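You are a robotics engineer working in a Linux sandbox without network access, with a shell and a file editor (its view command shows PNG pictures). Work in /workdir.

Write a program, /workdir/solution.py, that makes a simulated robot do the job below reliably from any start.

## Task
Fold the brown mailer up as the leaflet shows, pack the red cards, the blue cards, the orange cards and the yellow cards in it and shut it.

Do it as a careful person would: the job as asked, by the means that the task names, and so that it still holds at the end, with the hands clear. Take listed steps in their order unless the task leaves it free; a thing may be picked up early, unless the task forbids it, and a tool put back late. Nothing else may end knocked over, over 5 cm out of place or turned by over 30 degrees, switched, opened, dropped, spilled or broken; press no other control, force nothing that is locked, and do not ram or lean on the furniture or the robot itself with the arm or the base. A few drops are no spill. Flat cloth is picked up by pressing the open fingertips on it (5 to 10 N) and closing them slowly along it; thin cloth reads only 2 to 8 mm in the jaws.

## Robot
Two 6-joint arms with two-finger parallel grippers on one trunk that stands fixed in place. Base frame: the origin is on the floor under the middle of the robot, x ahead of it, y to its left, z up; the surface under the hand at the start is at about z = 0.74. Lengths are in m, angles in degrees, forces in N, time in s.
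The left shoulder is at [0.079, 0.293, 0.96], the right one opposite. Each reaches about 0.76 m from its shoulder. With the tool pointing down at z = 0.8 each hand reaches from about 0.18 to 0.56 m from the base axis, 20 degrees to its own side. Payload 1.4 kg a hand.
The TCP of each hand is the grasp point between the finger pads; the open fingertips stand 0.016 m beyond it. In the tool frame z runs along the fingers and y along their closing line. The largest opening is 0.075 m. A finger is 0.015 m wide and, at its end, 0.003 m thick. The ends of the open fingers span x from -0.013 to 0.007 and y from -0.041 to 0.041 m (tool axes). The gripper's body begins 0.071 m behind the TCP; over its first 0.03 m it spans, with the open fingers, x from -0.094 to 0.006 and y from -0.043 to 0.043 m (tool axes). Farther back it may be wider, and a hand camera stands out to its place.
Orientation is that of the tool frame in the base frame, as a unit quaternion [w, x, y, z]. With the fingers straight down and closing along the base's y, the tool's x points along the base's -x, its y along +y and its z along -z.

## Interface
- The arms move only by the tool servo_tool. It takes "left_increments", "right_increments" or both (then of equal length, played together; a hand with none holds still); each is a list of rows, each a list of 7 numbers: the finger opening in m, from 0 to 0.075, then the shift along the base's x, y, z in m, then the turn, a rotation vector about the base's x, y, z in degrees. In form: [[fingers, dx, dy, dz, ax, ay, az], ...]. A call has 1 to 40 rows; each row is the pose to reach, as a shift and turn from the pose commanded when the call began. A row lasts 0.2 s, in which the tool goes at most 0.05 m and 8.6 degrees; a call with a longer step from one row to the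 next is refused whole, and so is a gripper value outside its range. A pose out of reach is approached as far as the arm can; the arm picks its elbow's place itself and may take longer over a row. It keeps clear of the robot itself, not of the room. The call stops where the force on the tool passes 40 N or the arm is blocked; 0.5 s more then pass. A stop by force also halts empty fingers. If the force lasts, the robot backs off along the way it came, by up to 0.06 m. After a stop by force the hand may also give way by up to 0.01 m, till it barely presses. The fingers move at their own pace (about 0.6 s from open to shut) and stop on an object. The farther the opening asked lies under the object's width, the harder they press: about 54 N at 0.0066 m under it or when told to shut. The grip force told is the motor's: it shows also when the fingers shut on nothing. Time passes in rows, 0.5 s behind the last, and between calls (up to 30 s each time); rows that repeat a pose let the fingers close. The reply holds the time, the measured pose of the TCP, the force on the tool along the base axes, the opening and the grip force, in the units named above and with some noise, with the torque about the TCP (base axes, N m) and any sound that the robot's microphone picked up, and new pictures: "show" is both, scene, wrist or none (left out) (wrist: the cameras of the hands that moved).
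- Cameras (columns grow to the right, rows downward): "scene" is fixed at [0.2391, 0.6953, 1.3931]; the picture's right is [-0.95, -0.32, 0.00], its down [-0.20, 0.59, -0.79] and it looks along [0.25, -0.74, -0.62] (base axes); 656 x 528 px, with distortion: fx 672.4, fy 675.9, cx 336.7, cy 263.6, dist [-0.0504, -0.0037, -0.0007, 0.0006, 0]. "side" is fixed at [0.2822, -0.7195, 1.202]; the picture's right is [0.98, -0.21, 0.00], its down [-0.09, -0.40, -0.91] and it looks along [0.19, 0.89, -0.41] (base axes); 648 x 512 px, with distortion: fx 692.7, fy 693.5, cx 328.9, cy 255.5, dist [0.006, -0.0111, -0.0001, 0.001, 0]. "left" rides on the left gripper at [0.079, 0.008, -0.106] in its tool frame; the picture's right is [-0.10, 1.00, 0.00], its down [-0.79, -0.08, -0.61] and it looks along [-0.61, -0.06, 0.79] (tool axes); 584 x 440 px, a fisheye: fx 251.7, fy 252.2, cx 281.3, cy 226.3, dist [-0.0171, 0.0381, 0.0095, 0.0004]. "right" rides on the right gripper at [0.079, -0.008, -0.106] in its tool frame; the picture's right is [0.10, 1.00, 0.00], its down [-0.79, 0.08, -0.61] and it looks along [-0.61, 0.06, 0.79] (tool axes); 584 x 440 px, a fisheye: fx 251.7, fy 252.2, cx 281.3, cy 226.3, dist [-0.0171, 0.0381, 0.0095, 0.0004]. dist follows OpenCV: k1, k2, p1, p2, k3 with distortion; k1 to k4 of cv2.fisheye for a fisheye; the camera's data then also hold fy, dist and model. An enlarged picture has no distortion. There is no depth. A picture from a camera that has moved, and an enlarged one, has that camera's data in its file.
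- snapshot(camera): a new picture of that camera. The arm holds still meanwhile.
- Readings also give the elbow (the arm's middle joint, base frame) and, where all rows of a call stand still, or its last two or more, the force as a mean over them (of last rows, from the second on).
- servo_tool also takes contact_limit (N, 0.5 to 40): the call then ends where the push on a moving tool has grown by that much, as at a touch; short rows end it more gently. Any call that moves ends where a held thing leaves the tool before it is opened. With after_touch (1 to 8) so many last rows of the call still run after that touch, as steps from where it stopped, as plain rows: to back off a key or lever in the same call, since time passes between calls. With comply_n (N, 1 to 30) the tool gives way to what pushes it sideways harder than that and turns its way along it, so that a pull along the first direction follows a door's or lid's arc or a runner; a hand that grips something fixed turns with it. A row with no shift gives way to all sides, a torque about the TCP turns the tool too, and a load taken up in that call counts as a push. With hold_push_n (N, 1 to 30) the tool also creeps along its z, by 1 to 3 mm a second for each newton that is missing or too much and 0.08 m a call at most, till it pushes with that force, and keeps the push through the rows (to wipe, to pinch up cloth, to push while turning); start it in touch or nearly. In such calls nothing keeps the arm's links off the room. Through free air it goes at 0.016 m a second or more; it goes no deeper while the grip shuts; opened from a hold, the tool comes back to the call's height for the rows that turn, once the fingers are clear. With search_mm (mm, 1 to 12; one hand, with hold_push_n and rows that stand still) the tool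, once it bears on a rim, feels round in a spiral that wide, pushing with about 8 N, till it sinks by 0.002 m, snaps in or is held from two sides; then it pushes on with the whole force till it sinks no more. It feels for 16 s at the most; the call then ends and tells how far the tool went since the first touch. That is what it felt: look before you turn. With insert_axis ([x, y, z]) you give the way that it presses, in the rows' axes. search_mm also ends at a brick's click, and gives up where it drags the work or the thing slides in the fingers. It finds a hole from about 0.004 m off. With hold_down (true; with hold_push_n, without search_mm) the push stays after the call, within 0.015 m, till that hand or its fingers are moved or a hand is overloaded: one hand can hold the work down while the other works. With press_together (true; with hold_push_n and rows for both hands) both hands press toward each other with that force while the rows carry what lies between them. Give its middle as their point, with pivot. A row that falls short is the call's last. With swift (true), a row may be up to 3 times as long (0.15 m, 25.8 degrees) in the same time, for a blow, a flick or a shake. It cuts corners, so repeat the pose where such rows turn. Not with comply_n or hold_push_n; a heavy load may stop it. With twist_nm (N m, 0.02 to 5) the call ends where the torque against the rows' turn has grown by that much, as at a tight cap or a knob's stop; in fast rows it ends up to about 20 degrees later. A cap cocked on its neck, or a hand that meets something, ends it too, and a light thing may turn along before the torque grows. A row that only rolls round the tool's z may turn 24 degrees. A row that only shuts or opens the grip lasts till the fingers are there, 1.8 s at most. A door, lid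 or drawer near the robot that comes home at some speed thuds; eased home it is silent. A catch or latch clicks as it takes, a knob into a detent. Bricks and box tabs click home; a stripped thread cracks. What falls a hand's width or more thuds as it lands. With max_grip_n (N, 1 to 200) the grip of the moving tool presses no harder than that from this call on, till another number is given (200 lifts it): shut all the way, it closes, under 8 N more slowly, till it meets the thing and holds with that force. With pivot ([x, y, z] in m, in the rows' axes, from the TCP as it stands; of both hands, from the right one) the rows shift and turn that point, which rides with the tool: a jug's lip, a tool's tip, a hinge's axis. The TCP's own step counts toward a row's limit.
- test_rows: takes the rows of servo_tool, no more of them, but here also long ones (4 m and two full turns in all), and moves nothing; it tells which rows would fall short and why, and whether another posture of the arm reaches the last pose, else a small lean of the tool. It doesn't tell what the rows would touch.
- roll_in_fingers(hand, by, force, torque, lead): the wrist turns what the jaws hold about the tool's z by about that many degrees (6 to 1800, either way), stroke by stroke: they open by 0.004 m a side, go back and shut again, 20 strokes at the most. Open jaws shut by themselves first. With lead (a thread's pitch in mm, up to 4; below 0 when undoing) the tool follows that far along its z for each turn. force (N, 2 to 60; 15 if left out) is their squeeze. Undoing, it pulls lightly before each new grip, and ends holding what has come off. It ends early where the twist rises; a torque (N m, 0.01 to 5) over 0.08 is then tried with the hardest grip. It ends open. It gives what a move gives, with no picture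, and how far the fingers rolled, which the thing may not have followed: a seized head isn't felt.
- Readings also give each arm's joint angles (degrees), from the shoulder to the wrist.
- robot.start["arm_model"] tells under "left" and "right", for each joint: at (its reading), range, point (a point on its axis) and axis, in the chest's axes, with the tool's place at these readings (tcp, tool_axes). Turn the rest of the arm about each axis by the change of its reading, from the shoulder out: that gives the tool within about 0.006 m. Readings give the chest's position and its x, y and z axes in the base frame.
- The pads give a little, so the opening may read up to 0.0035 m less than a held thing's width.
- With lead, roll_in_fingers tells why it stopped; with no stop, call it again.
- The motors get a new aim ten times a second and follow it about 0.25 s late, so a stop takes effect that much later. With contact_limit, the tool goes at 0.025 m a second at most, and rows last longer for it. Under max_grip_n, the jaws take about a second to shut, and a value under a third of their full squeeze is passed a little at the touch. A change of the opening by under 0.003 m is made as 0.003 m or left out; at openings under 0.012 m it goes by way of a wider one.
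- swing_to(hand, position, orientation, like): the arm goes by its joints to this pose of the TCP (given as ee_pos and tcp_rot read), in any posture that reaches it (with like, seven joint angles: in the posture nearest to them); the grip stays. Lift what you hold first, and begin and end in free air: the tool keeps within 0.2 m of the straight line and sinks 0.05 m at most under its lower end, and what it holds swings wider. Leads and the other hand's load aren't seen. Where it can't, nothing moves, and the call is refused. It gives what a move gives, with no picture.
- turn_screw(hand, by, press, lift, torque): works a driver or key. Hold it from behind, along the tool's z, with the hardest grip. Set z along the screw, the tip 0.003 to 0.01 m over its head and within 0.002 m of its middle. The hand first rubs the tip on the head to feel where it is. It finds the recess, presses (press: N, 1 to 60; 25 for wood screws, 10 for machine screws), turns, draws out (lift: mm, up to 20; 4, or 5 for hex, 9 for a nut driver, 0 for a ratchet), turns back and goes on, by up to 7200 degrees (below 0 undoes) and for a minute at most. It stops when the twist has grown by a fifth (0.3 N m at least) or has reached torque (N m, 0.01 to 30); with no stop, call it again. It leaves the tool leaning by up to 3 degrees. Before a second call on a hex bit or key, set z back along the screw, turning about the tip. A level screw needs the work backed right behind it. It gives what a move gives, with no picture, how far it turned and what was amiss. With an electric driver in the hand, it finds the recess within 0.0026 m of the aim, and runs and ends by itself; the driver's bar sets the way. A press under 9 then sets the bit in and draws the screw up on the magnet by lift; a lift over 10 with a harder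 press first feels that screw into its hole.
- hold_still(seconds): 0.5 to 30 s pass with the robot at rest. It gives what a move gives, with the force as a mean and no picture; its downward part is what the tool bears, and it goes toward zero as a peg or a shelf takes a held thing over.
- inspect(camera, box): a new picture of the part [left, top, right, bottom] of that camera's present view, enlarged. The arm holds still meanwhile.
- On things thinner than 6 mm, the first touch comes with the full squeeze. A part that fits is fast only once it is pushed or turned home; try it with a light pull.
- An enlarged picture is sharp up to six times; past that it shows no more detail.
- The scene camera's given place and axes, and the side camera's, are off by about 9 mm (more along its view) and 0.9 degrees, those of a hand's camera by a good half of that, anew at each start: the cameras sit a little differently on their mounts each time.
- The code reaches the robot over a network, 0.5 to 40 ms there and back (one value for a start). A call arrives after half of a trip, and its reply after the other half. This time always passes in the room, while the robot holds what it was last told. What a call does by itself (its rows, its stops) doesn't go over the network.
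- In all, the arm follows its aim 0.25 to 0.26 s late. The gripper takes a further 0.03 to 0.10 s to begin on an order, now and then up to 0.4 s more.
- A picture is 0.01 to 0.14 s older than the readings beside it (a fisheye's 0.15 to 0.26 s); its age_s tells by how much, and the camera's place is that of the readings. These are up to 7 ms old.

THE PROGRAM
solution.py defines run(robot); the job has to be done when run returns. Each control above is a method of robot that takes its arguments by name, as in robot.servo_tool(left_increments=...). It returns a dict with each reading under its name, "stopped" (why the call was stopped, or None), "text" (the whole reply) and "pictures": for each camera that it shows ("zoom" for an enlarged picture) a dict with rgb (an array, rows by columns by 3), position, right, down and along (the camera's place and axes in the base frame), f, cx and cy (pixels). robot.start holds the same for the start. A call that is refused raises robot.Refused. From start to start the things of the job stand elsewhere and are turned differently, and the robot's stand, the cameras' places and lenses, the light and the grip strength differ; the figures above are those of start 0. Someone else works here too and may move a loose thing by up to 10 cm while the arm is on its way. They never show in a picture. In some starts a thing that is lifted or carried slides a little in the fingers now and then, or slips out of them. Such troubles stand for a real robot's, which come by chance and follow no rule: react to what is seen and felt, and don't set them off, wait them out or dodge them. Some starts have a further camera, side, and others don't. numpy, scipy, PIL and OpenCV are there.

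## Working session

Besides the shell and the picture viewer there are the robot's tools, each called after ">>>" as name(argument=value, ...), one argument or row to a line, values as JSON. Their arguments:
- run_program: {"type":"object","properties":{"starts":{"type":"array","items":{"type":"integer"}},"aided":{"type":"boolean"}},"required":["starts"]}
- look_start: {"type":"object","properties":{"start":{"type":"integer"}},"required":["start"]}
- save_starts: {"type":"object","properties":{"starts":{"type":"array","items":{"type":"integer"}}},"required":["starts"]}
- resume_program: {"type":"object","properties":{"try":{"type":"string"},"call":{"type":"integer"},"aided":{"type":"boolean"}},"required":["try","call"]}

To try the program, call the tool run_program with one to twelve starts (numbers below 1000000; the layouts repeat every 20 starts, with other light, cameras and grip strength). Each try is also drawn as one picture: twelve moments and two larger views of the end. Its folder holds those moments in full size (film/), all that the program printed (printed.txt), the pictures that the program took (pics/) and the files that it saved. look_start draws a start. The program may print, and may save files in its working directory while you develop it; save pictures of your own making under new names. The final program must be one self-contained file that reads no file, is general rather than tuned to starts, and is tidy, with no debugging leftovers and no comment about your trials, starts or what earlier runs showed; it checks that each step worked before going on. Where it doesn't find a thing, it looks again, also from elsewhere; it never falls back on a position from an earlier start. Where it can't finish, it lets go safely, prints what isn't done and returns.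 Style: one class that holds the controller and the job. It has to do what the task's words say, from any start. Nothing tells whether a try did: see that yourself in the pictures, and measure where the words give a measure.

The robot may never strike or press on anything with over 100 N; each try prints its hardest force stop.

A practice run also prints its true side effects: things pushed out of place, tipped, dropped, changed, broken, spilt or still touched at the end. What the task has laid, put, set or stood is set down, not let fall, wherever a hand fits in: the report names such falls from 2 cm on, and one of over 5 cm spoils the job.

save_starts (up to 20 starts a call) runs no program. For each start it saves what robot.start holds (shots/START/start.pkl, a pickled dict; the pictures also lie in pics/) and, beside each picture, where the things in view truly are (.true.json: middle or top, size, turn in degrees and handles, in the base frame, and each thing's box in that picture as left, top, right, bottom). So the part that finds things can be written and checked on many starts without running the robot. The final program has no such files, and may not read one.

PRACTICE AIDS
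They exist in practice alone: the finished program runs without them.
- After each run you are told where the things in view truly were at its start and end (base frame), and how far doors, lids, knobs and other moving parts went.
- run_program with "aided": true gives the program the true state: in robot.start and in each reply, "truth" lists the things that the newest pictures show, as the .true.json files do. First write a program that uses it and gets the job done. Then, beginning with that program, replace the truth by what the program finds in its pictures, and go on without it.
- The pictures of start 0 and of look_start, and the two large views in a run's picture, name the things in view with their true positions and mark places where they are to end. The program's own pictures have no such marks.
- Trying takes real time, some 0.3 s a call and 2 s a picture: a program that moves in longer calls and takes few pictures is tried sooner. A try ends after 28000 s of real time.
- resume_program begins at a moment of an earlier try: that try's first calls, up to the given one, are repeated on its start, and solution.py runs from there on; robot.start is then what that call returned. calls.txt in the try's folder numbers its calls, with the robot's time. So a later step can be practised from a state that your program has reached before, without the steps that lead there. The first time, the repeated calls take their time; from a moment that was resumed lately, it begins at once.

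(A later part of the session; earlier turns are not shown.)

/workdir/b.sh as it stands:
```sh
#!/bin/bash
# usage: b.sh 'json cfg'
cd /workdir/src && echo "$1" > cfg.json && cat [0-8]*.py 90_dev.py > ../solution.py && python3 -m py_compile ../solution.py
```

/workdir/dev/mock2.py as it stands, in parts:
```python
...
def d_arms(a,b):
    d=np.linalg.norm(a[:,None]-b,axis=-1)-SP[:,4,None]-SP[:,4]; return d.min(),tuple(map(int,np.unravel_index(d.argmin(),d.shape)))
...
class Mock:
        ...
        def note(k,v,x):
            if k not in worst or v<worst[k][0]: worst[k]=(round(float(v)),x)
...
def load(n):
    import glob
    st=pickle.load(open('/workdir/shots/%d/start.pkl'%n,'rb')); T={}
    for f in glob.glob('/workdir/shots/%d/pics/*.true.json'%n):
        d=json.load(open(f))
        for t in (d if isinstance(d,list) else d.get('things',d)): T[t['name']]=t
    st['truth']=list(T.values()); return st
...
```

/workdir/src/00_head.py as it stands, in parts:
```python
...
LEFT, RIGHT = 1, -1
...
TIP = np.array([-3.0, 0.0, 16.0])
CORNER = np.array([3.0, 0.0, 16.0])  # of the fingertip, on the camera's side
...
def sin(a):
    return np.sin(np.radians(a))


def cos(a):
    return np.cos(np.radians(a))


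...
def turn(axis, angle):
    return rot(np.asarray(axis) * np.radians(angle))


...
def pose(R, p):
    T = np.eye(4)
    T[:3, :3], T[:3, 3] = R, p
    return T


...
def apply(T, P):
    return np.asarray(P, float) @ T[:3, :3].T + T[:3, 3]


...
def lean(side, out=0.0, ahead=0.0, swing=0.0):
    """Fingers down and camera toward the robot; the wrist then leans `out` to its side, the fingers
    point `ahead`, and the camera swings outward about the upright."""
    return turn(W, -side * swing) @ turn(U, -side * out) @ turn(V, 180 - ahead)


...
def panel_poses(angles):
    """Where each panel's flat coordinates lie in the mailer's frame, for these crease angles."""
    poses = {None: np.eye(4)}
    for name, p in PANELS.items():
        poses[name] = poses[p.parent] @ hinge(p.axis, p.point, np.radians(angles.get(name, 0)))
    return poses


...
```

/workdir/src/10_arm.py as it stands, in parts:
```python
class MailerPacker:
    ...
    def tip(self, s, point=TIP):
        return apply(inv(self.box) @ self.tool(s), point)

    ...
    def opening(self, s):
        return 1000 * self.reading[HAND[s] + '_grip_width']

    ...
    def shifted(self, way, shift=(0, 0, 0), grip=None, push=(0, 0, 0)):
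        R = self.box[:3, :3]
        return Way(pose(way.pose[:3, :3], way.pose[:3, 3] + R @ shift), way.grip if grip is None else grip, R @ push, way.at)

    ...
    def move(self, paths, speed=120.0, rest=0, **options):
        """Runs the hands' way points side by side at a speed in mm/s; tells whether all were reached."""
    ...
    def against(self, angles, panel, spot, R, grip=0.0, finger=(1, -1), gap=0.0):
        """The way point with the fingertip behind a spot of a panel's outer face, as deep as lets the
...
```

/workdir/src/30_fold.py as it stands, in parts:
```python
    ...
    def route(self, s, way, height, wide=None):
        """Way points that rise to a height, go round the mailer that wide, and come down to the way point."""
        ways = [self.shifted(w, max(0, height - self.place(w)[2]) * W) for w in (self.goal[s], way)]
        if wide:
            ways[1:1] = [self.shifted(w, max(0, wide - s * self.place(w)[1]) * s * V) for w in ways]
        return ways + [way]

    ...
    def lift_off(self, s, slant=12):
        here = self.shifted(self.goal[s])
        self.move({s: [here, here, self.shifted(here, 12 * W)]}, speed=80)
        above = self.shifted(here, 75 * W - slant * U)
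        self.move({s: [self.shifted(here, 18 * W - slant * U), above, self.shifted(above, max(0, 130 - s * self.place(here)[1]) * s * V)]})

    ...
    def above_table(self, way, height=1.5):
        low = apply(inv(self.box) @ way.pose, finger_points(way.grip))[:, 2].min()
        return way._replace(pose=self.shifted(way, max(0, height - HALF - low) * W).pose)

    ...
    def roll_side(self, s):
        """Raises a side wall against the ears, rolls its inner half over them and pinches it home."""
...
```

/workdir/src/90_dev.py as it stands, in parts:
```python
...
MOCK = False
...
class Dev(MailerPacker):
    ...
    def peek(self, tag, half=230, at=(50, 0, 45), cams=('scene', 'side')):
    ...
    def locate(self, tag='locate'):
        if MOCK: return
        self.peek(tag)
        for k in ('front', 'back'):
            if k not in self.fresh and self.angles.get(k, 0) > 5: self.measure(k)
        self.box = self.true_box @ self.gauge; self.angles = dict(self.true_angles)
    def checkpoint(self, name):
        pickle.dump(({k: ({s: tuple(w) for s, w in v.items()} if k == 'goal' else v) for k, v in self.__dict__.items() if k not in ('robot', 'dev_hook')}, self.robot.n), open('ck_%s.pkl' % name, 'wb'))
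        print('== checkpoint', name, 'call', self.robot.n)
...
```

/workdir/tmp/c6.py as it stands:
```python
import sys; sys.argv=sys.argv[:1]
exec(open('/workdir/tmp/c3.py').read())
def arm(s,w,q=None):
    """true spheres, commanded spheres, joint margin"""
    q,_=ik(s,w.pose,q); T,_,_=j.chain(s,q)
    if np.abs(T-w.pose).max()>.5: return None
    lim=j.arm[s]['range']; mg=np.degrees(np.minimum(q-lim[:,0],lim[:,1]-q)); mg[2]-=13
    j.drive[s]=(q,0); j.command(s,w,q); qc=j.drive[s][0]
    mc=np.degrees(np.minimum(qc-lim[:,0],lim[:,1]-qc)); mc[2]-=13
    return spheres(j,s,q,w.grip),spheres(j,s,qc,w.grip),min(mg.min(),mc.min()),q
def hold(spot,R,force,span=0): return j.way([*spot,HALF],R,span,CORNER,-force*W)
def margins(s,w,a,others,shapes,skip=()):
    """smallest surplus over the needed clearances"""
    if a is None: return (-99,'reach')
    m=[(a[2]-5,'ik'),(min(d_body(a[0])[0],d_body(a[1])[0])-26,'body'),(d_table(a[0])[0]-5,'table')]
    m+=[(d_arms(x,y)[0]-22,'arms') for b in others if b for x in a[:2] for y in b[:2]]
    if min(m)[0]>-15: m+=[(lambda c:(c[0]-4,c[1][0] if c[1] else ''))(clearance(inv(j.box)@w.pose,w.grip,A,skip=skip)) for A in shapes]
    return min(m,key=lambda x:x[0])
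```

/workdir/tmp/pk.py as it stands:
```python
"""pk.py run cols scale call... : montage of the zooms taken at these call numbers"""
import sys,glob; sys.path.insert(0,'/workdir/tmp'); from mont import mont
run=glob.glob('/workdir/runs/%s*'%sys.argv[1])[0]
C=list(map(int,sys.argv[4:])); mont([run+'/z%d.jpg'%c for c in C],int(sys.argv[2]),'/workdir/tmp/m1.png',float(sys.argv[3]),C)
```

```bash
cd /workdir && cat > src/x1.txt <<'EOF'
s=RIGHT; self=j
inner=('inner',s)
def behind(outer, top, inward=0.0, down=0.0, gap=0.0):
    shape = {('outer', s): outer, ('top', s): top, inner: self.angles[inner] + min(outer, 5)}
    spot, R = (0, s * np.interp(outer, [0, 30, 70], [208, 196, 175])), lean(s, np.interp(outer, [0, 40], [44, 38]), 24)
    way = self.above_table(self.against(shape, inner, spot, R, np.interp(outer, [60, 90], [0, 48]), (-s,), gap))
    return self.shifted(way, push=-s * inward * V - down * W)
def tuck(top,a,push=0.0,gap=0.0):
    shape={('outer',s):90,('top',s):top,inner:a-top}
    way=self.against(shape,inner,(0,s*200),lean(-s,35,24),0,gap=gap)
    return self.shifted(way,push=push*panel_poses(shape)[inner][:3,2])
def corner(v,w,down=0.0,inward=0.0,grip=18):
    return self.way((0,s*v,w),lean(s,45,24),grip,TIP-s*V*grip/2,-s*inward*V-down*W)
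def show(tag):
    self.note(self.tip(s, TIP - s * V * self.opening(s) / 2), self.load(s), self.tip(-s), self.load(-s), self.heard)
    self.peek(tag,half=130,at=(0,-60,50))
self.move({s: self.route(s, self.shifted(behind(0, 0, gap=2), 22 * s * V + 6 * W), 85, 200)})
rise = [behind(a, min(a, 6), min(a / 8, 2.3) * sin(a), -min(a / 8, 2.3) * cos(a)) for a in np.linspace(0, 90, 10)]
self.move({s: [behind(0, 0, gap=2)] + rise}, speed=50)
self.move({s: [behind(90, *stage) for stage in ((15, 6, 3), (30, 4.5, 6.5),(50, 2, 8.5), (70, 0.8, 8))]}, speed=40, rest=1)
h=self.shifted(self.goal[-s])
self.move({-s:[h,h,self.shifted(h,15*W),self.shifted(h,70*W),tuck(70,95,gap=22)]},speed=80)
self.move({-s:[tuck(70,100),tuck(70,115,3.5)]},speed=40,rest=1)
show('taken')
h=self.shifted(self.goal[s])
self.move({s:[h,corner(76,72,grip=40),corner(85,68),corner(86,60),corner(86,60,4)]},speed=40,rest=1)
show('corner')
self.checkpoint('corner')
self.move({-s:[tuck(70,a,4.5) for a in (130,145,160)]},speed=40,rest=1)
show('160')
self.move({-s:[tuck(70,a,f) for a,f in ((170,5),(180,7))]},speed=40,rest=1)
show('180')
self.checkpoint('flat')
for f in (8,12,16,21,26):
    self.move({s:corner(86,60,f)},speed=40,rest=3)
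    show('press %d'%f)
    if j.heard: break
j.checkpoint('pressed')
EOF
./b.sh '{"resume":["048_start14","right"],"before":["exec(open(\"/workdir/tmp/before.txt\").read())","j.hold_base(LEFT)"],"steps":["exec(open(\"/workdir/src/x1.txt\").read())"]}' && python3 dev/mock2.py 14
```

```text
dry run done: 16 calls 39 s!! 14 call 10 [] {'arms': (15, ('6/7', (11, 11, 'held')))}
!! 14 call 11 [] {'arms': (-4, ('4/5', (12, 12, 'held')))}
!! 14 call 12 [] {'arms': (17, ('0/4', (11, 12)))}
!! 14 call 15 [] {'body right': (24, ('4/5', 0))}
!! 14 call 16 [] {'body right': (10, ('4/5', 0))}
```

```bash
cd /workdir && sed -i 's/inner,(0,s\*200),lean(-s,35,24)/inner,(22,s*203),lean(-s,35,24)/; s/lean(s,45,24),grip/lean(s,45,12),grip/; s/spot, R = (0, s/spot, R = (-14, s/; s/self.way((0,s\*v,w)/self.way((-8,s*v,w)/' src/x1.txt && python3 dev/mock2.py 14
```

```text
dry run done: 16 calls 39 s!! 14 call 10 [] {'arms': (20, ('5/7', (11, 12, 'held')))}
!! 14 call 11 [] {'arms': (4, ('2/5', (11, 12, 'held')))}
```

```bash
cd /workdir && sed -i 's/inner,(22,s\*203)/inner,(30,s*203)/' src/x1.txt && python3 dev/mock2.py 14
```

```text
dry run done: 16 calls 39 s!! 14 call 11 [] {'arms': (10, ('3/5', (12, 12, 'held')))}
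```

>>> resume_program(
  try="048_start14",
  call=205,
  aided=true,
)

```text
start 14: the program ran to its end; ended at 739 s after 31 calls; force stops 0; side effects: mailer right inner is still touched; mailer back is still touched; picture: runs/055_start14/film.png
truly, at the start (base frame, m): brown mailer middle [0.387, -0.012, 0.741], turned -91.0 degrees; red cards middle [0.493, 0.213, 0.749], turned 0.0 degrees; brown mailer inside top [0.391, -0.012, 0.743], turned -91.0 degrees; blue cards middle [0.595, -0.2, 0.749], turned 2.0 degrees; orange cards middle [0.585, 0.191, 0.749], turned 10.0 degrees; yellow cards middle [0.673, -0.243, 0.749], turned -17.0 degrees; pink ticket roll middle [0.288, -0.433, 0.755], turned -65.0 degrees; pink ticket roll middle [0.36, -0.432, 0.755], turned -15.0 degrees; pink ticket roll middle [0.422, -0.388, 0.755], turned 10.0 degrees; pink ticket roll middle [0.284, -0.36, 0.755], turned -90.0 degrees; pink ticket roll middle [0.356, -0.358, 0.755], turned -40.0 degrees; peg stand middle [0.547, -0.39, 0.767], turned -90.0 degrees; brown mailer right inner wall middle [0.384, -0.198, 0.741], turned to 0.0 degrees (shut 90.0, open 0.0); brown mailer left inner wall middle [0.391, 0.175, 0.741], turned to 0.0 degrees (shut 90.0, open 0.0); brown mailer right wall top middle [0.385, -0.167, 0.741], turned to 0.0 degrees (shut 90.0, open 0.0); brown mailer left wall top middle [0.39, 0.143, 0.741], turned to 0.0 degrees (shut 90.0, open 0.0)
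truly, at the end (base frame, m): brown mailer middle [0.406, -0.022, 0.779], turned -103.0 degrees; red cards middle [0.52, 0.211, 0.749], turned 26.0 degrees; brown mailer inside top [0.41, -0.023, 0.78], turned -103.0 degrees; blue cards middle [0.595, -0.2, 0.749], turned 2.0 degrees; orange cards middle [0.585, 0.191, 0.749], turned 10.0 degrees; yellow cards middle [0.673, -0.243, 0.749], turned -17.0 degrees; brown mailer right outer wall middle [0.385, -0.117, 0.768], turned to 89.0 degrees (shut 90.0, open 0.0); brown mailer right inner wall middle [0.387, -0.107, 0.775], turned to 92.8 degrees (shut 90.0, open 0.0); brown mailer right wall top middle [0.383, -0.126, 0.796], turned to 77.0 degrees (shut 90.0, open 0.0); brown mailer right front ear middle [0.349, -0.106, 0.769], turned to 89.5 degrees (shut 90.0, open 0.0); brown mailer right back ear middle [0.423, -0.123, 0.771], turned to 89.4 degrees (shut 90.0, open 0.0); brown mailer back wall middle [0.469, -0.048, 0.805], turned to 83.3 degrees (shut 90.0, open 0.0); brown mailer front wall middle [0.339, -0.019, 0.805], turned to 86.8 degrees (shut 90.0, open 0.0); brown mailer right lid wing middle [0.511, -0.153, 0.828], turned to 103.2 degrees (shut 90.0, open 0.0); brown mailer lid middle [0.53, -0.077, 0.84], turned to -74.8 degrees (shut 90.0, open 0.0); brown mailer left back ear middle [0.46, 0.041, 0.844], turned to 84.4 degrees (shut 90.0, open 0.0)
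truly, parts that move: brown mailer right inner wall turns from 90 (shut) to 0 (open) degrees: 0 at the start, 0 to 101.9 on the way, 92.8 at the end; brown mailer left inner wall turns from 90 (shut) to 0 (open) degrees: 0 at the start, 0 to 8.3 on the way, 8.3 at the end; brown mailer right wall top turns from 90 (shut) to 0 (open) degrees: 0 at the start, 0 to 77 on the way, 77 at the end; brown mailer left wall top turns from 90 (shut) to 0 (open) degrees: 0 at the start, 0 to 0.5 on the way, 0.5 at the end; brown mailer left front ear turns from 90 (shut) to 0 (open) degrees: 88.4 at the start, 88.4 to 88.4 on the way, 88.4 at the end; brown mailer front wall turns from 90 (shut) to 0 (open) degrees: 86.9 at the start, 86.8 to 86.9 on the way, 86.8 at the end; brown mailer left back ear turns from 90 (shut) to 0 (open) degrees: 84.5 at the start, 84.4 to 84.5 on the way, 84.4 at the end; brown mailer right front ear turns from 90 (shut) to 0 (open) degrees: 89.6 at the start, 89.5 to 89.6 on the way, 89.5 at the end
[-18.4 -75.6  56. ] [-1.  -0.2 -5.2] [ 24.6 -46.1  40.6] [-0.5  0.5 -1.1] []
#212 t724 taken: back 80 beL 84 beR 89 feR 90 front 87 iR 57 lid -74 oR 87 tR 64 wR 103 off [-3.9 -1.6  0. ] 0.5 tilt 0
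[ -7.9 -87.3  59.7] [ 0.2  0.8 -4.7] [ 24.6 -45.5  39.8] [-0.6  0.6 -0.9] []
#215 t727 corner: back 80 beL 84 beR 89 feR 90 front 87 iR 57 lid -74 oR 87 tR 65 wR 103 off [-3.  -0.6  0. ] -0.6 tilt 0
== checkpoint corner call 215
[ -9.  -91.   56.5] [ 0.5  2.2 -4.7] [ 26.5 -73.2  22.2] [ 0.3 -2.9 -1. ] []
#218 t729 160: back 81 beL 84 beR 89 feR 90 front 87 iR 90 lid -75 oR 88 tR 60 wR 103 off [ 4.1 -8.9  0. ] -5.5 tilt 0
[-10.2 -93.5  56.1] [ 1.   3.9 -5.9] [ 40.5 -98.8  35.4] [-1.  -4.6 -0.3] []
#221 t731 180: back 82 beL 84 beR 89 feR 90 front 87 iR 101 lid -75 oR 89 tR 59 wR 103 off [ 12.3 -14.8   0. ] -11.0 tilt 0
== checkpoint flat call 221
[-10.5 -94.2  54.4] [ 0.8  3.6 -9.6] [  40.  -100.2   35.8] [-1.1 -4.2 -0. ] []
#224 t732 press 8: back 82 beL 84 beR 89 feR 90 front 87 iR 102 lid -75 oR 89 tR 61 wR 103 off [ 12.3 -14.8   0. ] -11.0 tilt 0
[-11.  -95.   52.6] [  0.6   3.2 -13.3] [  38.9 -101.7   36.3] [-1.1 -3.7  0.1] []
#227 t734 press 12: back 82 beL 84 beR 89 feR 90 front 87 iR 102 lid -75 oR 89 tR 63 wR 103 off [ 12.4 -15.    0. ] -11.1 tilt 1
[-12.  -95.8  50.2] [  0.4   2.7 -16.6] [  37.5 -103.8   37.1] [-1.1 -3.2  0.2] []
#230 t735 press 16: back 83 beL 84 beR 89 feR 90 front 87 iR 101 lid -75 oR 89 tR 67 wR 103 off [ 12.1 -15.6   0. ] -11.0 tilt 3
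[ -16.1 -101.4   43.9] [  0.4   3.7 -21.6] [  31.7 -110.    39.4] [-0.3 -2.1  0.2] []
#233 t737 press 21: back 83 beL 84 beR 90 feR 90 front 87 iR 98 lid -75 oR 89 tR 74 wR 103 off [ 11.5 -18.3   0. ] -11.1 tilt 11
[ -21.5 -106.6   26.8] [ -1.7  -1.  -19.1] [  30.9 -122.5   49.1] [-1.   1.3  0.9] []
#236 t738 press 26: back 83 beL 84 beR 89 feR 90 front 87 iR 93 lid -75 oR 89 tR 77 wR 103 off [ 10.9 -26.8   0. ] -12.1 tilt 24
== checkpoint pressed call 236
```

```bash
cd /workdir && python3 tmp/pk.py 055 3 0.6 212 215 221 211 220 230
```

```text
(no output)
```

View /workdir/tmp/m1.png

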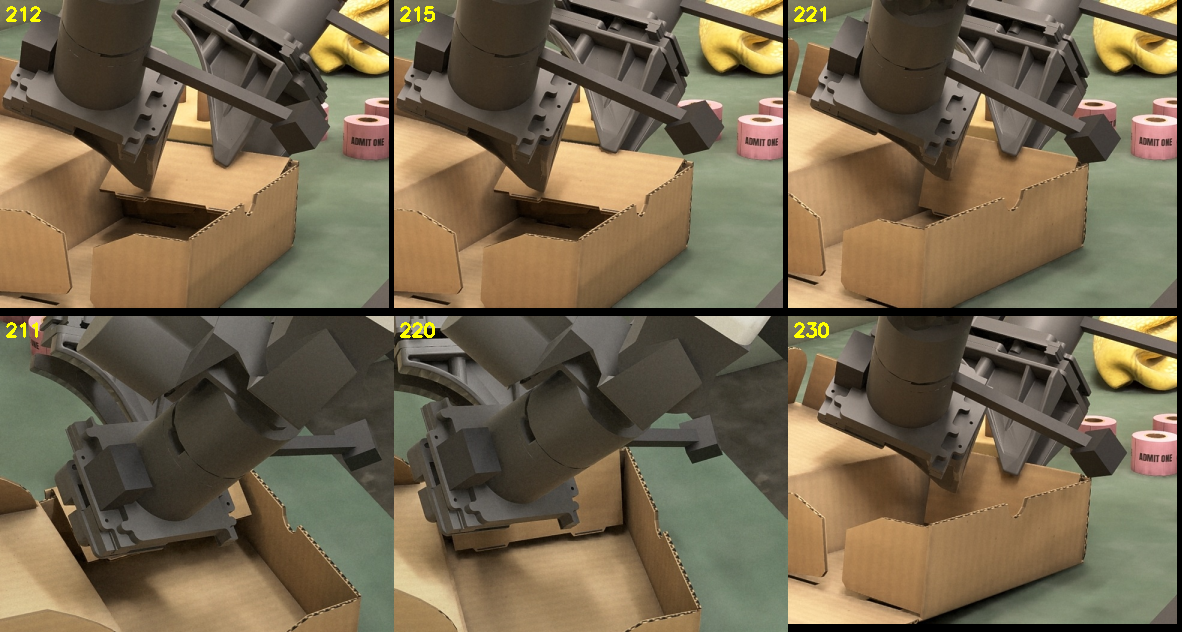

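```bash
cd /workdir && cat > src/x1.txt <<'EOF'
self=j; s=LEFT
def ear(a,grip,down=0.0,rise=0.0):
    T=panel_poses({**self.angles,'back':a})['back ear',s]
    B=panel_poses({'back':a})['back'][:3,:3]@turn(V,90)
    w=self.way(apply(T,(92,s*130,0))+rise*W,B@turn(W,s*(self.angles['back ear',s]-90))@lean(s,0,32),grip,TIP,-down*W)
    return w
self.lift_off(s,0)
b=self.angles['back']
self.move({s:self.route(s,ear(b,30,rise=45),85)+[ear(b,30)]})
self.move({s:ear(b,0)},speed=100,rest=4)
self.note(self.opening(s))
self.move({s:[ear(91,0,3),ear(92,0,16)]},speed=40,rest=2)
self.locate('ear held')
self.checkpoint('earheld')
self.roll_side(RIGHT)
EOF
./b.sh '{"resume":["048_start14","right"],"before":["exec(open(\"/workdir/tmp/before.txt\").read())","j.hold_base(LEFT)"],"steps":["exec(open(\"/workdir/src/x1.txt\").read())"]}' && python3 dev/mock2.py 14; python3 - <<'EOF'
exec(open('/workdir/src/00_head.py').read())
print(panel_poses({'back':90})['back'][:3,:3]@turn(V,90))
print(apply(panel_poses({'back':90,('back ear',1):84})['back ear',1],[(92,90,0),(92,130,0)]), turn(W,-6)@(-U))
EOF
```

```text
dry run done: 20 calls 44 s
[[1. 0. 0.]
 [0. 1. 0.]
 [0. 0. 1.]]
[[64.         90.         28.        ]
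 [24.21912419 94.18113853 28.        ]] [-0.9945219   0.10452846  0.        ]!! 14 call 7 [] {'card left': (-1, ('0/5', (('back ear', 1), (-22, 0, -5))))}
```

>>> resume_program(
  try="048_start14",
  call=205,
  aided=true,
)

```text
start 14: the program ran to its end; ended at 746 s after 38 calls; force stops 0; side effects: mailer left back ear is still touched; picture: runs/056_start14/film.png
truly, at the start (base frame, m): brown mailer middle [0.387, -0.012, 0.741], turned -91.0 degrees; red cards middle [0.493, 0.213, 0.749], turned 0.0 degrees; brown mailer inside top [0.391, -0.012, 0.743], turned -91.0 degrees; blue cards middle [0.595, -0.2, 0.749], turned 2.0 degrees; orange cards middle [0.585, 0.191, 0.749], turned 10.0 degrees; yellow cards middle [0.673, -0.243, 0.749], turned -17.0 degrees; pink ticket roll middle [0.288, -0.433, 0.755], turned -65.0 degrees; pink ticket roll middle [0.36, -0.432, 0.755], turned -15.0 degrees; pink ticket roll middle [0.422, -0.388, 0.755], turned 10.0 degrees; pink ticket roll middle [0.284, -0.36, 0.755], turned -90.0 degrees; pink ticket roll middle [0.356, -0.358, 0.755], turned -40.0 degrees; peg stand middle [0.547, -0.39, 0.767], turned -90.0 degrees; brown mailer right inner wall middle [0.384, -0.198, 0.741], turned to 0.0 degrees (shut 90.0, open 0.0); brown mailer left inner wall middle [0.391, 0.175, 0.741], turned to 0.0 degrees (shut 90.0, open 0.0); brown mailer right wall top middle [0.385, -0.167, 0.741], turned to 0.0 degrees (shut 90.0, open 0.0); brown mailer left wall top middle [0.39, 0.143, 0.741], turned to 0.0 degrees (shut 90.0, open 0.0)
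truly, at the end (base frame, m): brown mailer middle [0.395, 0.0, 0.744], turned -90.0 degrees; red cards middle [0.493, 0.213, 0.749], turned 0.0 degrees; brown mailer inside top [0.399, 0.0, 0.746], turned -90.0 degrees; blue cards middle [0.595, -0.2, 0.749], turned 2.0 degrees; orange cards middle [0.585, 0.191, 0.749], turned 10.0 degrees; yellow cards middle [0.673, -0.243, 0.749], turned -17.0 degrees; brown mailer left back ear middle [0.43, 0.094, 0.769], turned to 83.6 degrees (shut 90.0, open 0.0); brown mailer left outer wall middle [0.395, 0.122, 0.741], turned to 1.7 degrees (shut 90.0, open 0.0); brown mailer left front ear middle [0.358, 0.092, 0.771], turned to 88.3 degrees (shut 90.0, open 0.0); brown mailer left wall top middle [0.395, 0.155, 0.742], turned to 0.5 degrees (shut 90.0, open 0.0); brown mailer left inner wall middle [0.395, 0.186, 0.746], turned to 8.3 degrees (shut 90.0, open 0.0); brown mailer back wall middle [0.458, 0.001, 0.773], turned to 91.2 degrees (shut 90.0, open 0.0); brown mailer left lid wing middle [0.512, 0.085, 0.84], turned to 89.3 degrees (shut 90.0, open 0.0); brown mailer front wall middle [0.329, 0.001, 0.773], turned to 86.7 degrees (shut 90.0, open 0.0); brown mailer right wall top middle [0.394, -0.128, 0.797], turned to 45.4 degrees (shut 90.0, open 0.0); brown mailer right inner wall middle [0.394, -0.1, 0.809], turned to 63.1 degrees (shut 90.0, open 0.0)
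truly, parts that move: brown mailer right inner wall turns from 90 (shut) to 0 (open) degrees: 0 at the start, 0 to 110.6 on the way, 63.1 at the end; brown mailer left inner wall turns from 90 (shut) to 0 (open) degrees: 0 at the start, 0 to 8.3 on the way, 8.3 at the end; brown mailer right wall top turns from 90 (shut) to 0 (open) degrees: 0 at the start, 0 to 82.6 on the way, 45.4 at the end; brown mailer left wall top turns from 90 (shut) to 0 (open) degrees: 0 at the start, 0 to 0.5 on the way, 0.5 at the end; brown mailer left front ear turns from 90 (shut) to 0 (open) degrees: 88.4 at the start, 88.3 to 88.4 on the way, 88.3 at the end; brown mailer front wall turns from 90 (shut) to 0 (open) degrees: 86.9 at the start, 86.7 to 86.9 on the way, 86.7 at the end; brown mailer left back ear turns from 90 (shut) to 0 (open) degrees: 84.5 at the start, 78.8 to 84.5 on the way, 83.6 at the end; brown mailer right front ear turns from 90 (shut) to 0 (open) degrees: 89.6 at the start, 89.4 to 90 on the way, 89.4 at the end
2.2
#212 t715 ear held: back 92 beL 82 feL 88 feR 90 front 87 iL 8 wL 89 off [ 4.  -2.5  0. ] 2.3 tilt 0
== checkpoint earheld call 212
[ -1.1 -86.7  88.5] [ 1.   2.3 -1.9]
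#216 t727 raised: beL 83 beR 90 feL 88 feR 90 iL 8 iR 19 oL 1 oR 88 tR 7 off [-0.9  1.9  0. ] -0.7 tilt 1
[ -5.3 -75.3  79.6] [-0.1  2.2 -5.6]
#219 t728 over: beL 83 beR 90 feL 88 feR 90 iL 8 iR 31 oR 90 tR 18 off [-1.5  2.2  0. ] -0.9 tilt 0
[ -5.  -71.2  60.4] [-0.3 -0.3 -7.8]
#222 t730 over: beL 83 beR 90 feL 88 feR 90 iL 8 iR 32 oR 86 tR 70 off [-1.5  2.3  0. ] -0.9 tilt 0
[ -5.3 -71.4  54.3] [  1.1   2.  -11.2]
#225 t731 over: beL 83 beR 90 feL 88 feR 90 iL 8 iR 42 oR 87 tR 76 off [-1.5  2.4  0. ] -0.9 tilt 0
[ -8.8 -65.3  31. ] [-0.8 -0.6 -4.6]
#228 t733 down: beL 83 beR 90 feL 88 feR 89 iL 8 iR 71 oR 88 tR 82 off [-1.5  1.9  0. ] -0.9 tilt 0
[ -8.  -65.4   8.1] [ 0.2  0.7 -1.4]
#231 t735 down: beL 83 beR 90 feL 88 feR 90 iL 8 iR 82 oR 89 tR 83 off [-1.5  2.4  0. ] -0.9 tilt 0
NOTE 232 ['stopped in row 4 (right hand): the held thing left the tool; the commanded pose is now the measured one']
#235 t738 down: beL 82 beR 90 feL 88 feR 90 iL 8 iR 111 oR 90 tR 69 off [-0.7  0.2  0. ] -0.3 tilt 0
pinched 8.6 []
#238 t740 home: beL 82 beR 90 feL 88 feR 90 iL 8 iR 110 oR 90 tR 70 off [-0.7 -0.2  0. ] -0.2 tilt 0
== checkpoint home call 238
#243 t746 side: back 91 beL 84 feL 88 front 87 iL 8 iR 63 oL 2 tR 45 wL 89 off [-4.5 -8.9  0. ] -2.0 tilt 2
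```

```bash
cd /workdir && cat > tmp/c8.py <<'EOF'
exec(open('/workdir/tmp/c6.py').read())
j.box=pose(np.eye(3),[395,10,741.5])
A={'back':87,'lid':-75,'flap':104,('wing',1):90,('wing',-1):104,'front':87,('back ear',1):86,('back ear',-1):90,('front ear',1):88,('front ear',-1):90,('outer',-1):90,('top',-1):70,('inner',-1):110,('inner',1):9}
s=RIGHT; skip=[('outer',s),('top',s),('inner',s),('back ear',s),('front ear',s)]
C=[]
for u,out,ah,sw in itertools.product((30,45,55),(25,35,45,55,62),(-15,0,15,30),(0,25,50,75)):
    w=j.way((u,s*87,62),lean(-s,out,ah,sw),0,CORNER,-22*W); a=arm(-s,w); mm=margins(-s,w,a,[],[A],skip)
    if mm[0]>0: C.append((u,out,ah,sw,w,a,mm))
print(len(C))
for u0,w0,ah0 in ((-5,14,24),(-5,14,40),(-25,14,24),(-15,25,40),(-25,30,40),(-35,30,30),(-15,30,50)):
    w=j.way((u0,s*84,w0),lean(s,0,ah0),11,TIP-s*V*5.5); r=arm(s,w); print(u0,w0,ah0,margins(s,w,r,[],[A],skip))
    res=[(round(min(mm[0],min(d_arms(x,y)[0]-22 for x in a[:2] for y in r[:2]))),round(mm[0]),u,out,ah,sw) for u,out,ah,sw,w,a,mm in C]
    res.sort(reverse=True); print('   ',res[:7])
EOF
python3 tmp/c8.py
```

```text
42
-5 14 24 (np.float64(26.933498313901303), 'front')
    [(1, 1, 45, 62, 30, 25), (-2, 5, 30, 62, 30, 25), (-6, 7, 45, 62, 30, 0), (-6, 2, 30, 62, 15, 0), (-8, 15, 30, 62, 30, 0), (-8, 2, 45, 55, 30, 25), (-10, 14, 30, 55, 30, 25)]
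-5 14 40 (np.float64(6.941206152441302), 'front')
    [(6, 6, 45, 25, 30, 75), (6, 6, 30, 45, 0, 0), (5, 5, 30, 62, 30, 25), (5, 5, 30, 45, 15, 25), (4, 4, 45, 55, 15, 0), (4, 4, 30, 55, 15, 25), (2, 4, 45, 45, 15, 0)]
-25 14 24 (np.float64(8.777266902440426), 'front')
    [(4, 4, 30, 55, 15, 25), (3, 5, 30, 62, 30, 25), (1, 6, 45, 25, 30, 75), (1, 2, 45, 55, 30, 25), (1, 1, 45, 62, 30, 25), (-4, 2, 30, 62, 15, 0), (-5, 6, 30, 45, 0, 0)]
-15 25 40 (np.float64(7.3466056198676934), 'front')
    [(8, 14, 30, 55, 30, 25), (6, 10, 30, 25, 30, 75), (6, 6, 45, 25, 30, 75), (6, 6, 30, 45, 0, 0), (5, 5, 30, 62, 30, 25), (5, 5, 30, 45, 15, 25), (4, 5, 30, 35, 15, 25)]
-25 30 40 (np.float64(2.7256599547978038), 'front')
    [(14, 14, 30, 55, 30, 25), (10, 10, 30, 25, 30, 75), (6, 6, 45, 25, 30, 75), (6, 6, 45, 25, 30, 50), (6, 6, 30, 45, 0, 0), (5, 8, 30, 25, 15, 50), (5, 5, 30, 62, 30, 25)]
-35 30 30 (np.float64(1.977582534724716), 'front')
    [(7, 14, 30, 55, 30, 25), (6, 6, 45, 25, 30, 75), (6, 6, 30, 45, 0, 0), (5, 5, 30, 62, 30, 25), (5, 5, 30, 45, 15, 25), (5, 5, 30, 35, 0, 0), (4, 10, 30, 25, 30, 75)]
-15 30 50 (np.float64(0.8383588164790989), 'front')
    [(14, 14, 30, 55, 30, 25), (13, 15, 30, 45, 30, 25), (10, 10, 30, 25, 30, 75), (9, 17, 30, 45, 15, 0), (9, 15, 30, 55, 15, 0), (8, 8, 30, 25, 15, 50), (7, 16, 30, 25, 30, 50)]
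```

```bash
cd /workdir && cat > src/x1.txt <<'EOF'
self=j; s=RIGHT
j.angles.update({('outer',s):90,('top',s):70,('inner',s):110})
def pin(g,u=-16,w=22,ah=42,down=0): return j.way((u,s*(94.8-g),w),lean(s,0,ah),g,TIP-s*V*g/2,-down*W)
def show(tag):
    self.note(self.tip(s, TIP - s * V * self.opening(s) / 2), self.opening(s), self.tip(-s,CORNER), self.load(-s), self.heard)
    self.peek(tag,half=130,at=(0,-60,50))
if MOCK: j.move({s:j.route(s,pin(15,-8,10,24),85)},speed=90)
j.move({s:pin(15,-8,10,24)},speed=100,rest=3,max_grip_n=200)
j.move({s:pin(15)},speed=40,rest=1)
j.move({s:pin(0)._replace(pose=pin(9).pose)},speed=100,rest=6)
j.locate('repinched'); j.note(j.opening(s))
h=j.shifted(j.goal[-s]); j.move({-s:[h,h._replace(grip=30),h._replace(grip=30),j.shifted(h,60*W-20*U,30)]},speed=80)
R=lean(-s,55,30,25)
top=j.way((32,s*87,61),R,0,CORNER)
j.move({-s:[j.shifted(top,30*W-110*s*V),j.shifted(top,14*W-20*s*V),j.shifted(top,6*W)]},speed=80)
show('above')
j.checkpoint('above')
j.move({-s:[top,j.shifted(top,push=-8*W)]},speed=40,rest=1)
j.move({s:pin(14)},speed=100,rest=3)
show('open')
j.move({s:pin(10.4)},speed=100,rest=3)
show('10.4')
for f in (12,16,20,24,28):
    j.move({-s:j.shifted(top,push=-f*W)},speed=40,rest=3)
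    show('press %d'%f)
    if j.heard: break
j.checkpoint('pressed')
EOF
./b.sh '{"resume":["056_start14","home"],"before":["exec(open(\"/workdir/tmp/before.txt\").read())","j.move({1:j.route(1,j.way((24,94,28),lean(1,0,32),0),85)})"],"steps":["exec(open(\"/workdir/src/x1.txt\").read())"]}' && python3 dev/mock2.py 14
```

```text
dry run done: 16 calls 31 s!! 14 call 2 [] {'card left': (-1, ('10/11', (('back ear', 1), (-3, -2, 16))))}
!! 14 call 4 [] {'card right': (1, ('3/4', (('top', -1), (-22, -8, -30))))}
!! 14 call 6 [] {'card right': (-1, ('6/7', (('front ear', -1), (4, 0, -30))))}
!! 14 call 10 [] {'card right': (0, ('3/4', (('front ear', -1), (-22, -7, 1))))}
!! 14 call 11 [] {'card right': (0, ('3/4', (('top', -1), (-24, 5, -17))))}
```

>>> resume_program(
  try="056_start14",
  call=238,
  aided=true,
)

```text
start 14: the program ran to its end; ended at 765 s after 35 calls; force stops 0; side effects: mailer right side is still touched; mailer right inner is still touched; mailer right dust is still touched; picture: runs/057_start14/film.png
truly, at the start (base frame, m): brown mailer middle [0.387, -0.012, 0.741], turned -91.0 degrees; red cards middle [0.493, 0.213, 0.749], turned 0.0 degrees; brown mailer inside top [0.391, -0.012, 0.743], turned -91.0 degrees; blue cards middle [0.595, -0.2, 0.749], turned 2.0 degrees; orange cards middle [0.585, 0.191, 0.749], turned 10.0 degrees; yellow cards middle [0.673, -0.243, 0.749], turned -17.0 degrees; pink ticket roll middle [0.288, -0.433, 0.755], turned -65.0 degrees; pink ticket roll middle [0.36, -0.432, 0.755], turned -15.0 degrees; pink ticket roll middle [0.422, -0.388, 0.755], turned 10.0 degrees; pink ticket roll middle [0.284, -0.36, 0.755], turned -90.0 degrees; pink ticket roll middle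 [0.356, -0.358, 0.755], turned -40.0 degrees; peg stand middle [0.547, -0.39, 0.767], turned -90.0 degrees; brown mailer right inner wall middle [0.384, -0.198, 0.741], turned to 0.0 degrees (shut 90.0, open 0.0); brown mailer left inner wall middle [0.391, 0.175, 0.741], turned to 0.0 degrees (shut 90.0, open 0.0); brown mailer right wall top middle [0.385, -0.167, 0.741], turned to 0.0 degrees (shut 90.0, open 0.0); brown mailer left wall top middle [0.39, 0.143, 0.741], turned to 0.0 degrees (shut 90.0, open 0.0)
truly, at the end (base frame, m): brown mailer middle [0.372, 0.004, 0.742], turned -83.0 degrees; red cards middle [0.508, 0.212, 0.749], turned 13.0 degrees; brown mailer inside top [0.376, 0.005, 0.744], turned -83.0 degrees; blue cards middle [0.595, -0.2, 0.749], turned 2.0 degrees; orange cards middle [0.585, 0.191, 0.749], turned 10.0 degrees; yellow cards middle [0.673, -0.243, 0.749], turned -17.0 degrees; brown mailer right front ear middle [0.348, -0.09, 0.772], turned to 89.6 degrees (shut 90.0, open 0.0); brown mailer right outer wall middle [0.385, -0.088, 0.772], turned to 89.9 degrees (shut 90.0, open 0.0); brown mailer right inner wall middle [0.384, -0.081, 0.774], turned to 109.6 degrees (shut 90.0, open 0.0); brown mailer right wall top middle [0.385, -0.085, 0.802], turned to 69.3 degrees (shut 90.0, open 0.0); brown mailer right back ear middle [0.422, -0.08, 0.772], turned to 89.6 degrees (shut 90.0, open 0.0); brown mailer right lid wing middle [0.509, -0.04, 0.777], turned to 163.4 degrees (shut 90.0, open 0.0); brown mailer back wall middle [0.438, 0.013, 0.771], turned to 85.8 degrees (shut 90.0, open 0.0); brown mailer front wall middle [0.308, -0.004, 0.772], turned to 86.8 degrees (shut 90.0, open 0.0); brown mailer lid middle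 [0.497, 0.02, 0.772], turned to -111.0 degrees (shut 90.0, open 0.0); brown mailer tuck flap middle [0.558, 0.028, 0.77], turned to 103.3 degrees (shut 90.0, open 0.0)
truly, parts that move: brown mailer right inner wall turns from 90 (shut) to 0 (open) degrees: 0 at the start, 0 to 110.6 on the way, 109.6 at the end; brown mailer left inner wall turns from 90 (shut) to 0 (open) degrees: 0 at the start, 0 to 8.3 on the way, 8.3 at the end; brown mailer right wall top turns from 90 (shut) to 0 (open) degrees: 0 at the start, 0 to 82.6 on the way, 69.3 at the end; brown mailer left wall top turns from 90 (shut) to 0 (open) degrees: 0 at the start, 0 to 0.5 on the way, 0.5 at the end; brown mailer left front ear turns from 90 (shut) to 0 (open) degrees: 88.4 at the start, 88.3 to 88.4 on the way, 88.3 at the end; brown mailer front wall turns from 90 (shut) to 0 (open) degrees: 86.9 at the start, 86.8 to 86.9 on the way, 86.8 at the end; brown mailer left back ear turns from 90 (shut) to 0 (open) degrees: 84.5 at the start, 81.7 to 84.6 on the way, 84.6 at the end; brown mailer right front ear turns from 90 (shut) to 0 (open) degrees: 89.6 at the start, 89.4 to 90 on the way, 89.6 at the end
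#243 t745 repinched: beL 82 beR 90 feL 88 feR 90 iL 8 iR 110 oL 2 oR 90 tR 70 off [-4.2 -4.2  0. ] -1.2 tilt 2
    (front unseen)     (back unseen) 8.8
[ -8.9 -86.6  21.9] 8.6 [ 107.6 -129.4  117.8] [-26.8  37.2   7.1] []
#251 t752 above: back 88 beR 90 feR 90 flap 104 front 87 iR 110 lid -74 oR 90 tR 70 wR 103 off [ 0.1 -4.6  0. ] 0.4 tilt 1
== checkpoint above call 251
[-16.1 -82.5  22.8] 13.4 [  85.7 -104.7   61.7] [-19.7  25.9   6.7] []
#255 t756 open: back 83 beR 90 feR 90 flap 103 front 87 iR 106 lid -95 oR 90 tR 70 wR 118 off [-8.1 -3.8  0. ] 1.6 tilt 2
[-15.2 -85.   22.6] 10.6 [  85.7 -104.6   61.5] [-19.8  25.9   6.8] []
#258 t758 10.4: back 83 beR 90 feR 90 flap 103 front 87 iR 109 lid -96 oR 90 tR 69 wR 117 off [-8.1 -2.9  0. ] 1.6 tilt 2
[-15.5 -84.7  22.8] 10.6 [ 80.8 -99.4  52.2] [-18.1  23.4   3.9] []
#261 t759 press 12: back 83 beR 90 feR 90 flap 103 front 87 iR 109 lid -102 oR 90 tR 69 wR 138 off [-8.4 -2.7  0. ] 1.8 tilt 2
[-16.8 -83.7  22.2] 10.6 [ 78.1 -94.3  50.3] [-15.3  18.9  -2.2] []
#264 t761 press 16: back 84 beR 90 feR 90 flap 103 front 87 iR 109 lid -103 oR 90 tR 69 wR 146 off [-11.5  -1.6   0. ] 2.8 tilt 2
[-17.9 -82.   21.7] 10.8 [ 75.4 -89.2  47.4] [-12.7  14.4  -7.8] []
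#267 t762 press 20: back 84 beR 90 feR 90 flap 103 front 87 iR 109 lid -107 oR 90 tR 69 wR 150 off [-14.7   0.8   0. ] 3.8 tilt 1
[-18.9 -80.5  21.5] 10.8 [ 70.6 -84.7  45.2] [ -9.1   9.3 -14.5] []
#270 t764 press 24: back 85 beR 90 feR 90 flap 103 front 87 iR 109 lid -110 oR 90 tR 69 wR 163 off [-17.7   2.6   0. ] 4.8 tilt 1
[-20.7 -78.2  20.9] 11.0 [ 64.8 -78.2  42. ] [ -4.8   2.7 -22.4] []
#273 t765 press 28: back 86 beR 90 feR 90 flap 103 front 87 iR 110 lid -111 oR 90 tR 69 wR 163 off [-22.5   4.8   0. ] 6.8 tilt 1
== checkpoint pressed call 273
```

```bash
cd /workdir && python3 tmp/pk.py 057 2 0.8 250 251 269 270; tail -36 runs/057_start14/calls.txt | head -16 | cut -c1-160; ls runs/057_start14/film
```

```text
238 740.5 s inspect
239 741.9 s servo_tool
240 743.4 s servo_tool
241 745.4 s servo_tool
242 745.4 s inspect
243 745.5 s inspect
244 745.5 s inspect
245 745.6 s inspect
246 745.6 s inspect
247 745.7 s inspect
248 748.5 s servo_tool
249 752.4 s servo_tool
250 752.5 s inspect
251 752.5 s inspect
252 753.9 s servo_tool
253 755.7 s servo_tool
00_703s.png
01_703s.png
02_703s.png
03_740s.png
04_740s.png
05_740s.png
06_740s.png
07_740s.png
08_740s.png
09_765s.png
10_765s.png
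11_765s.png
```

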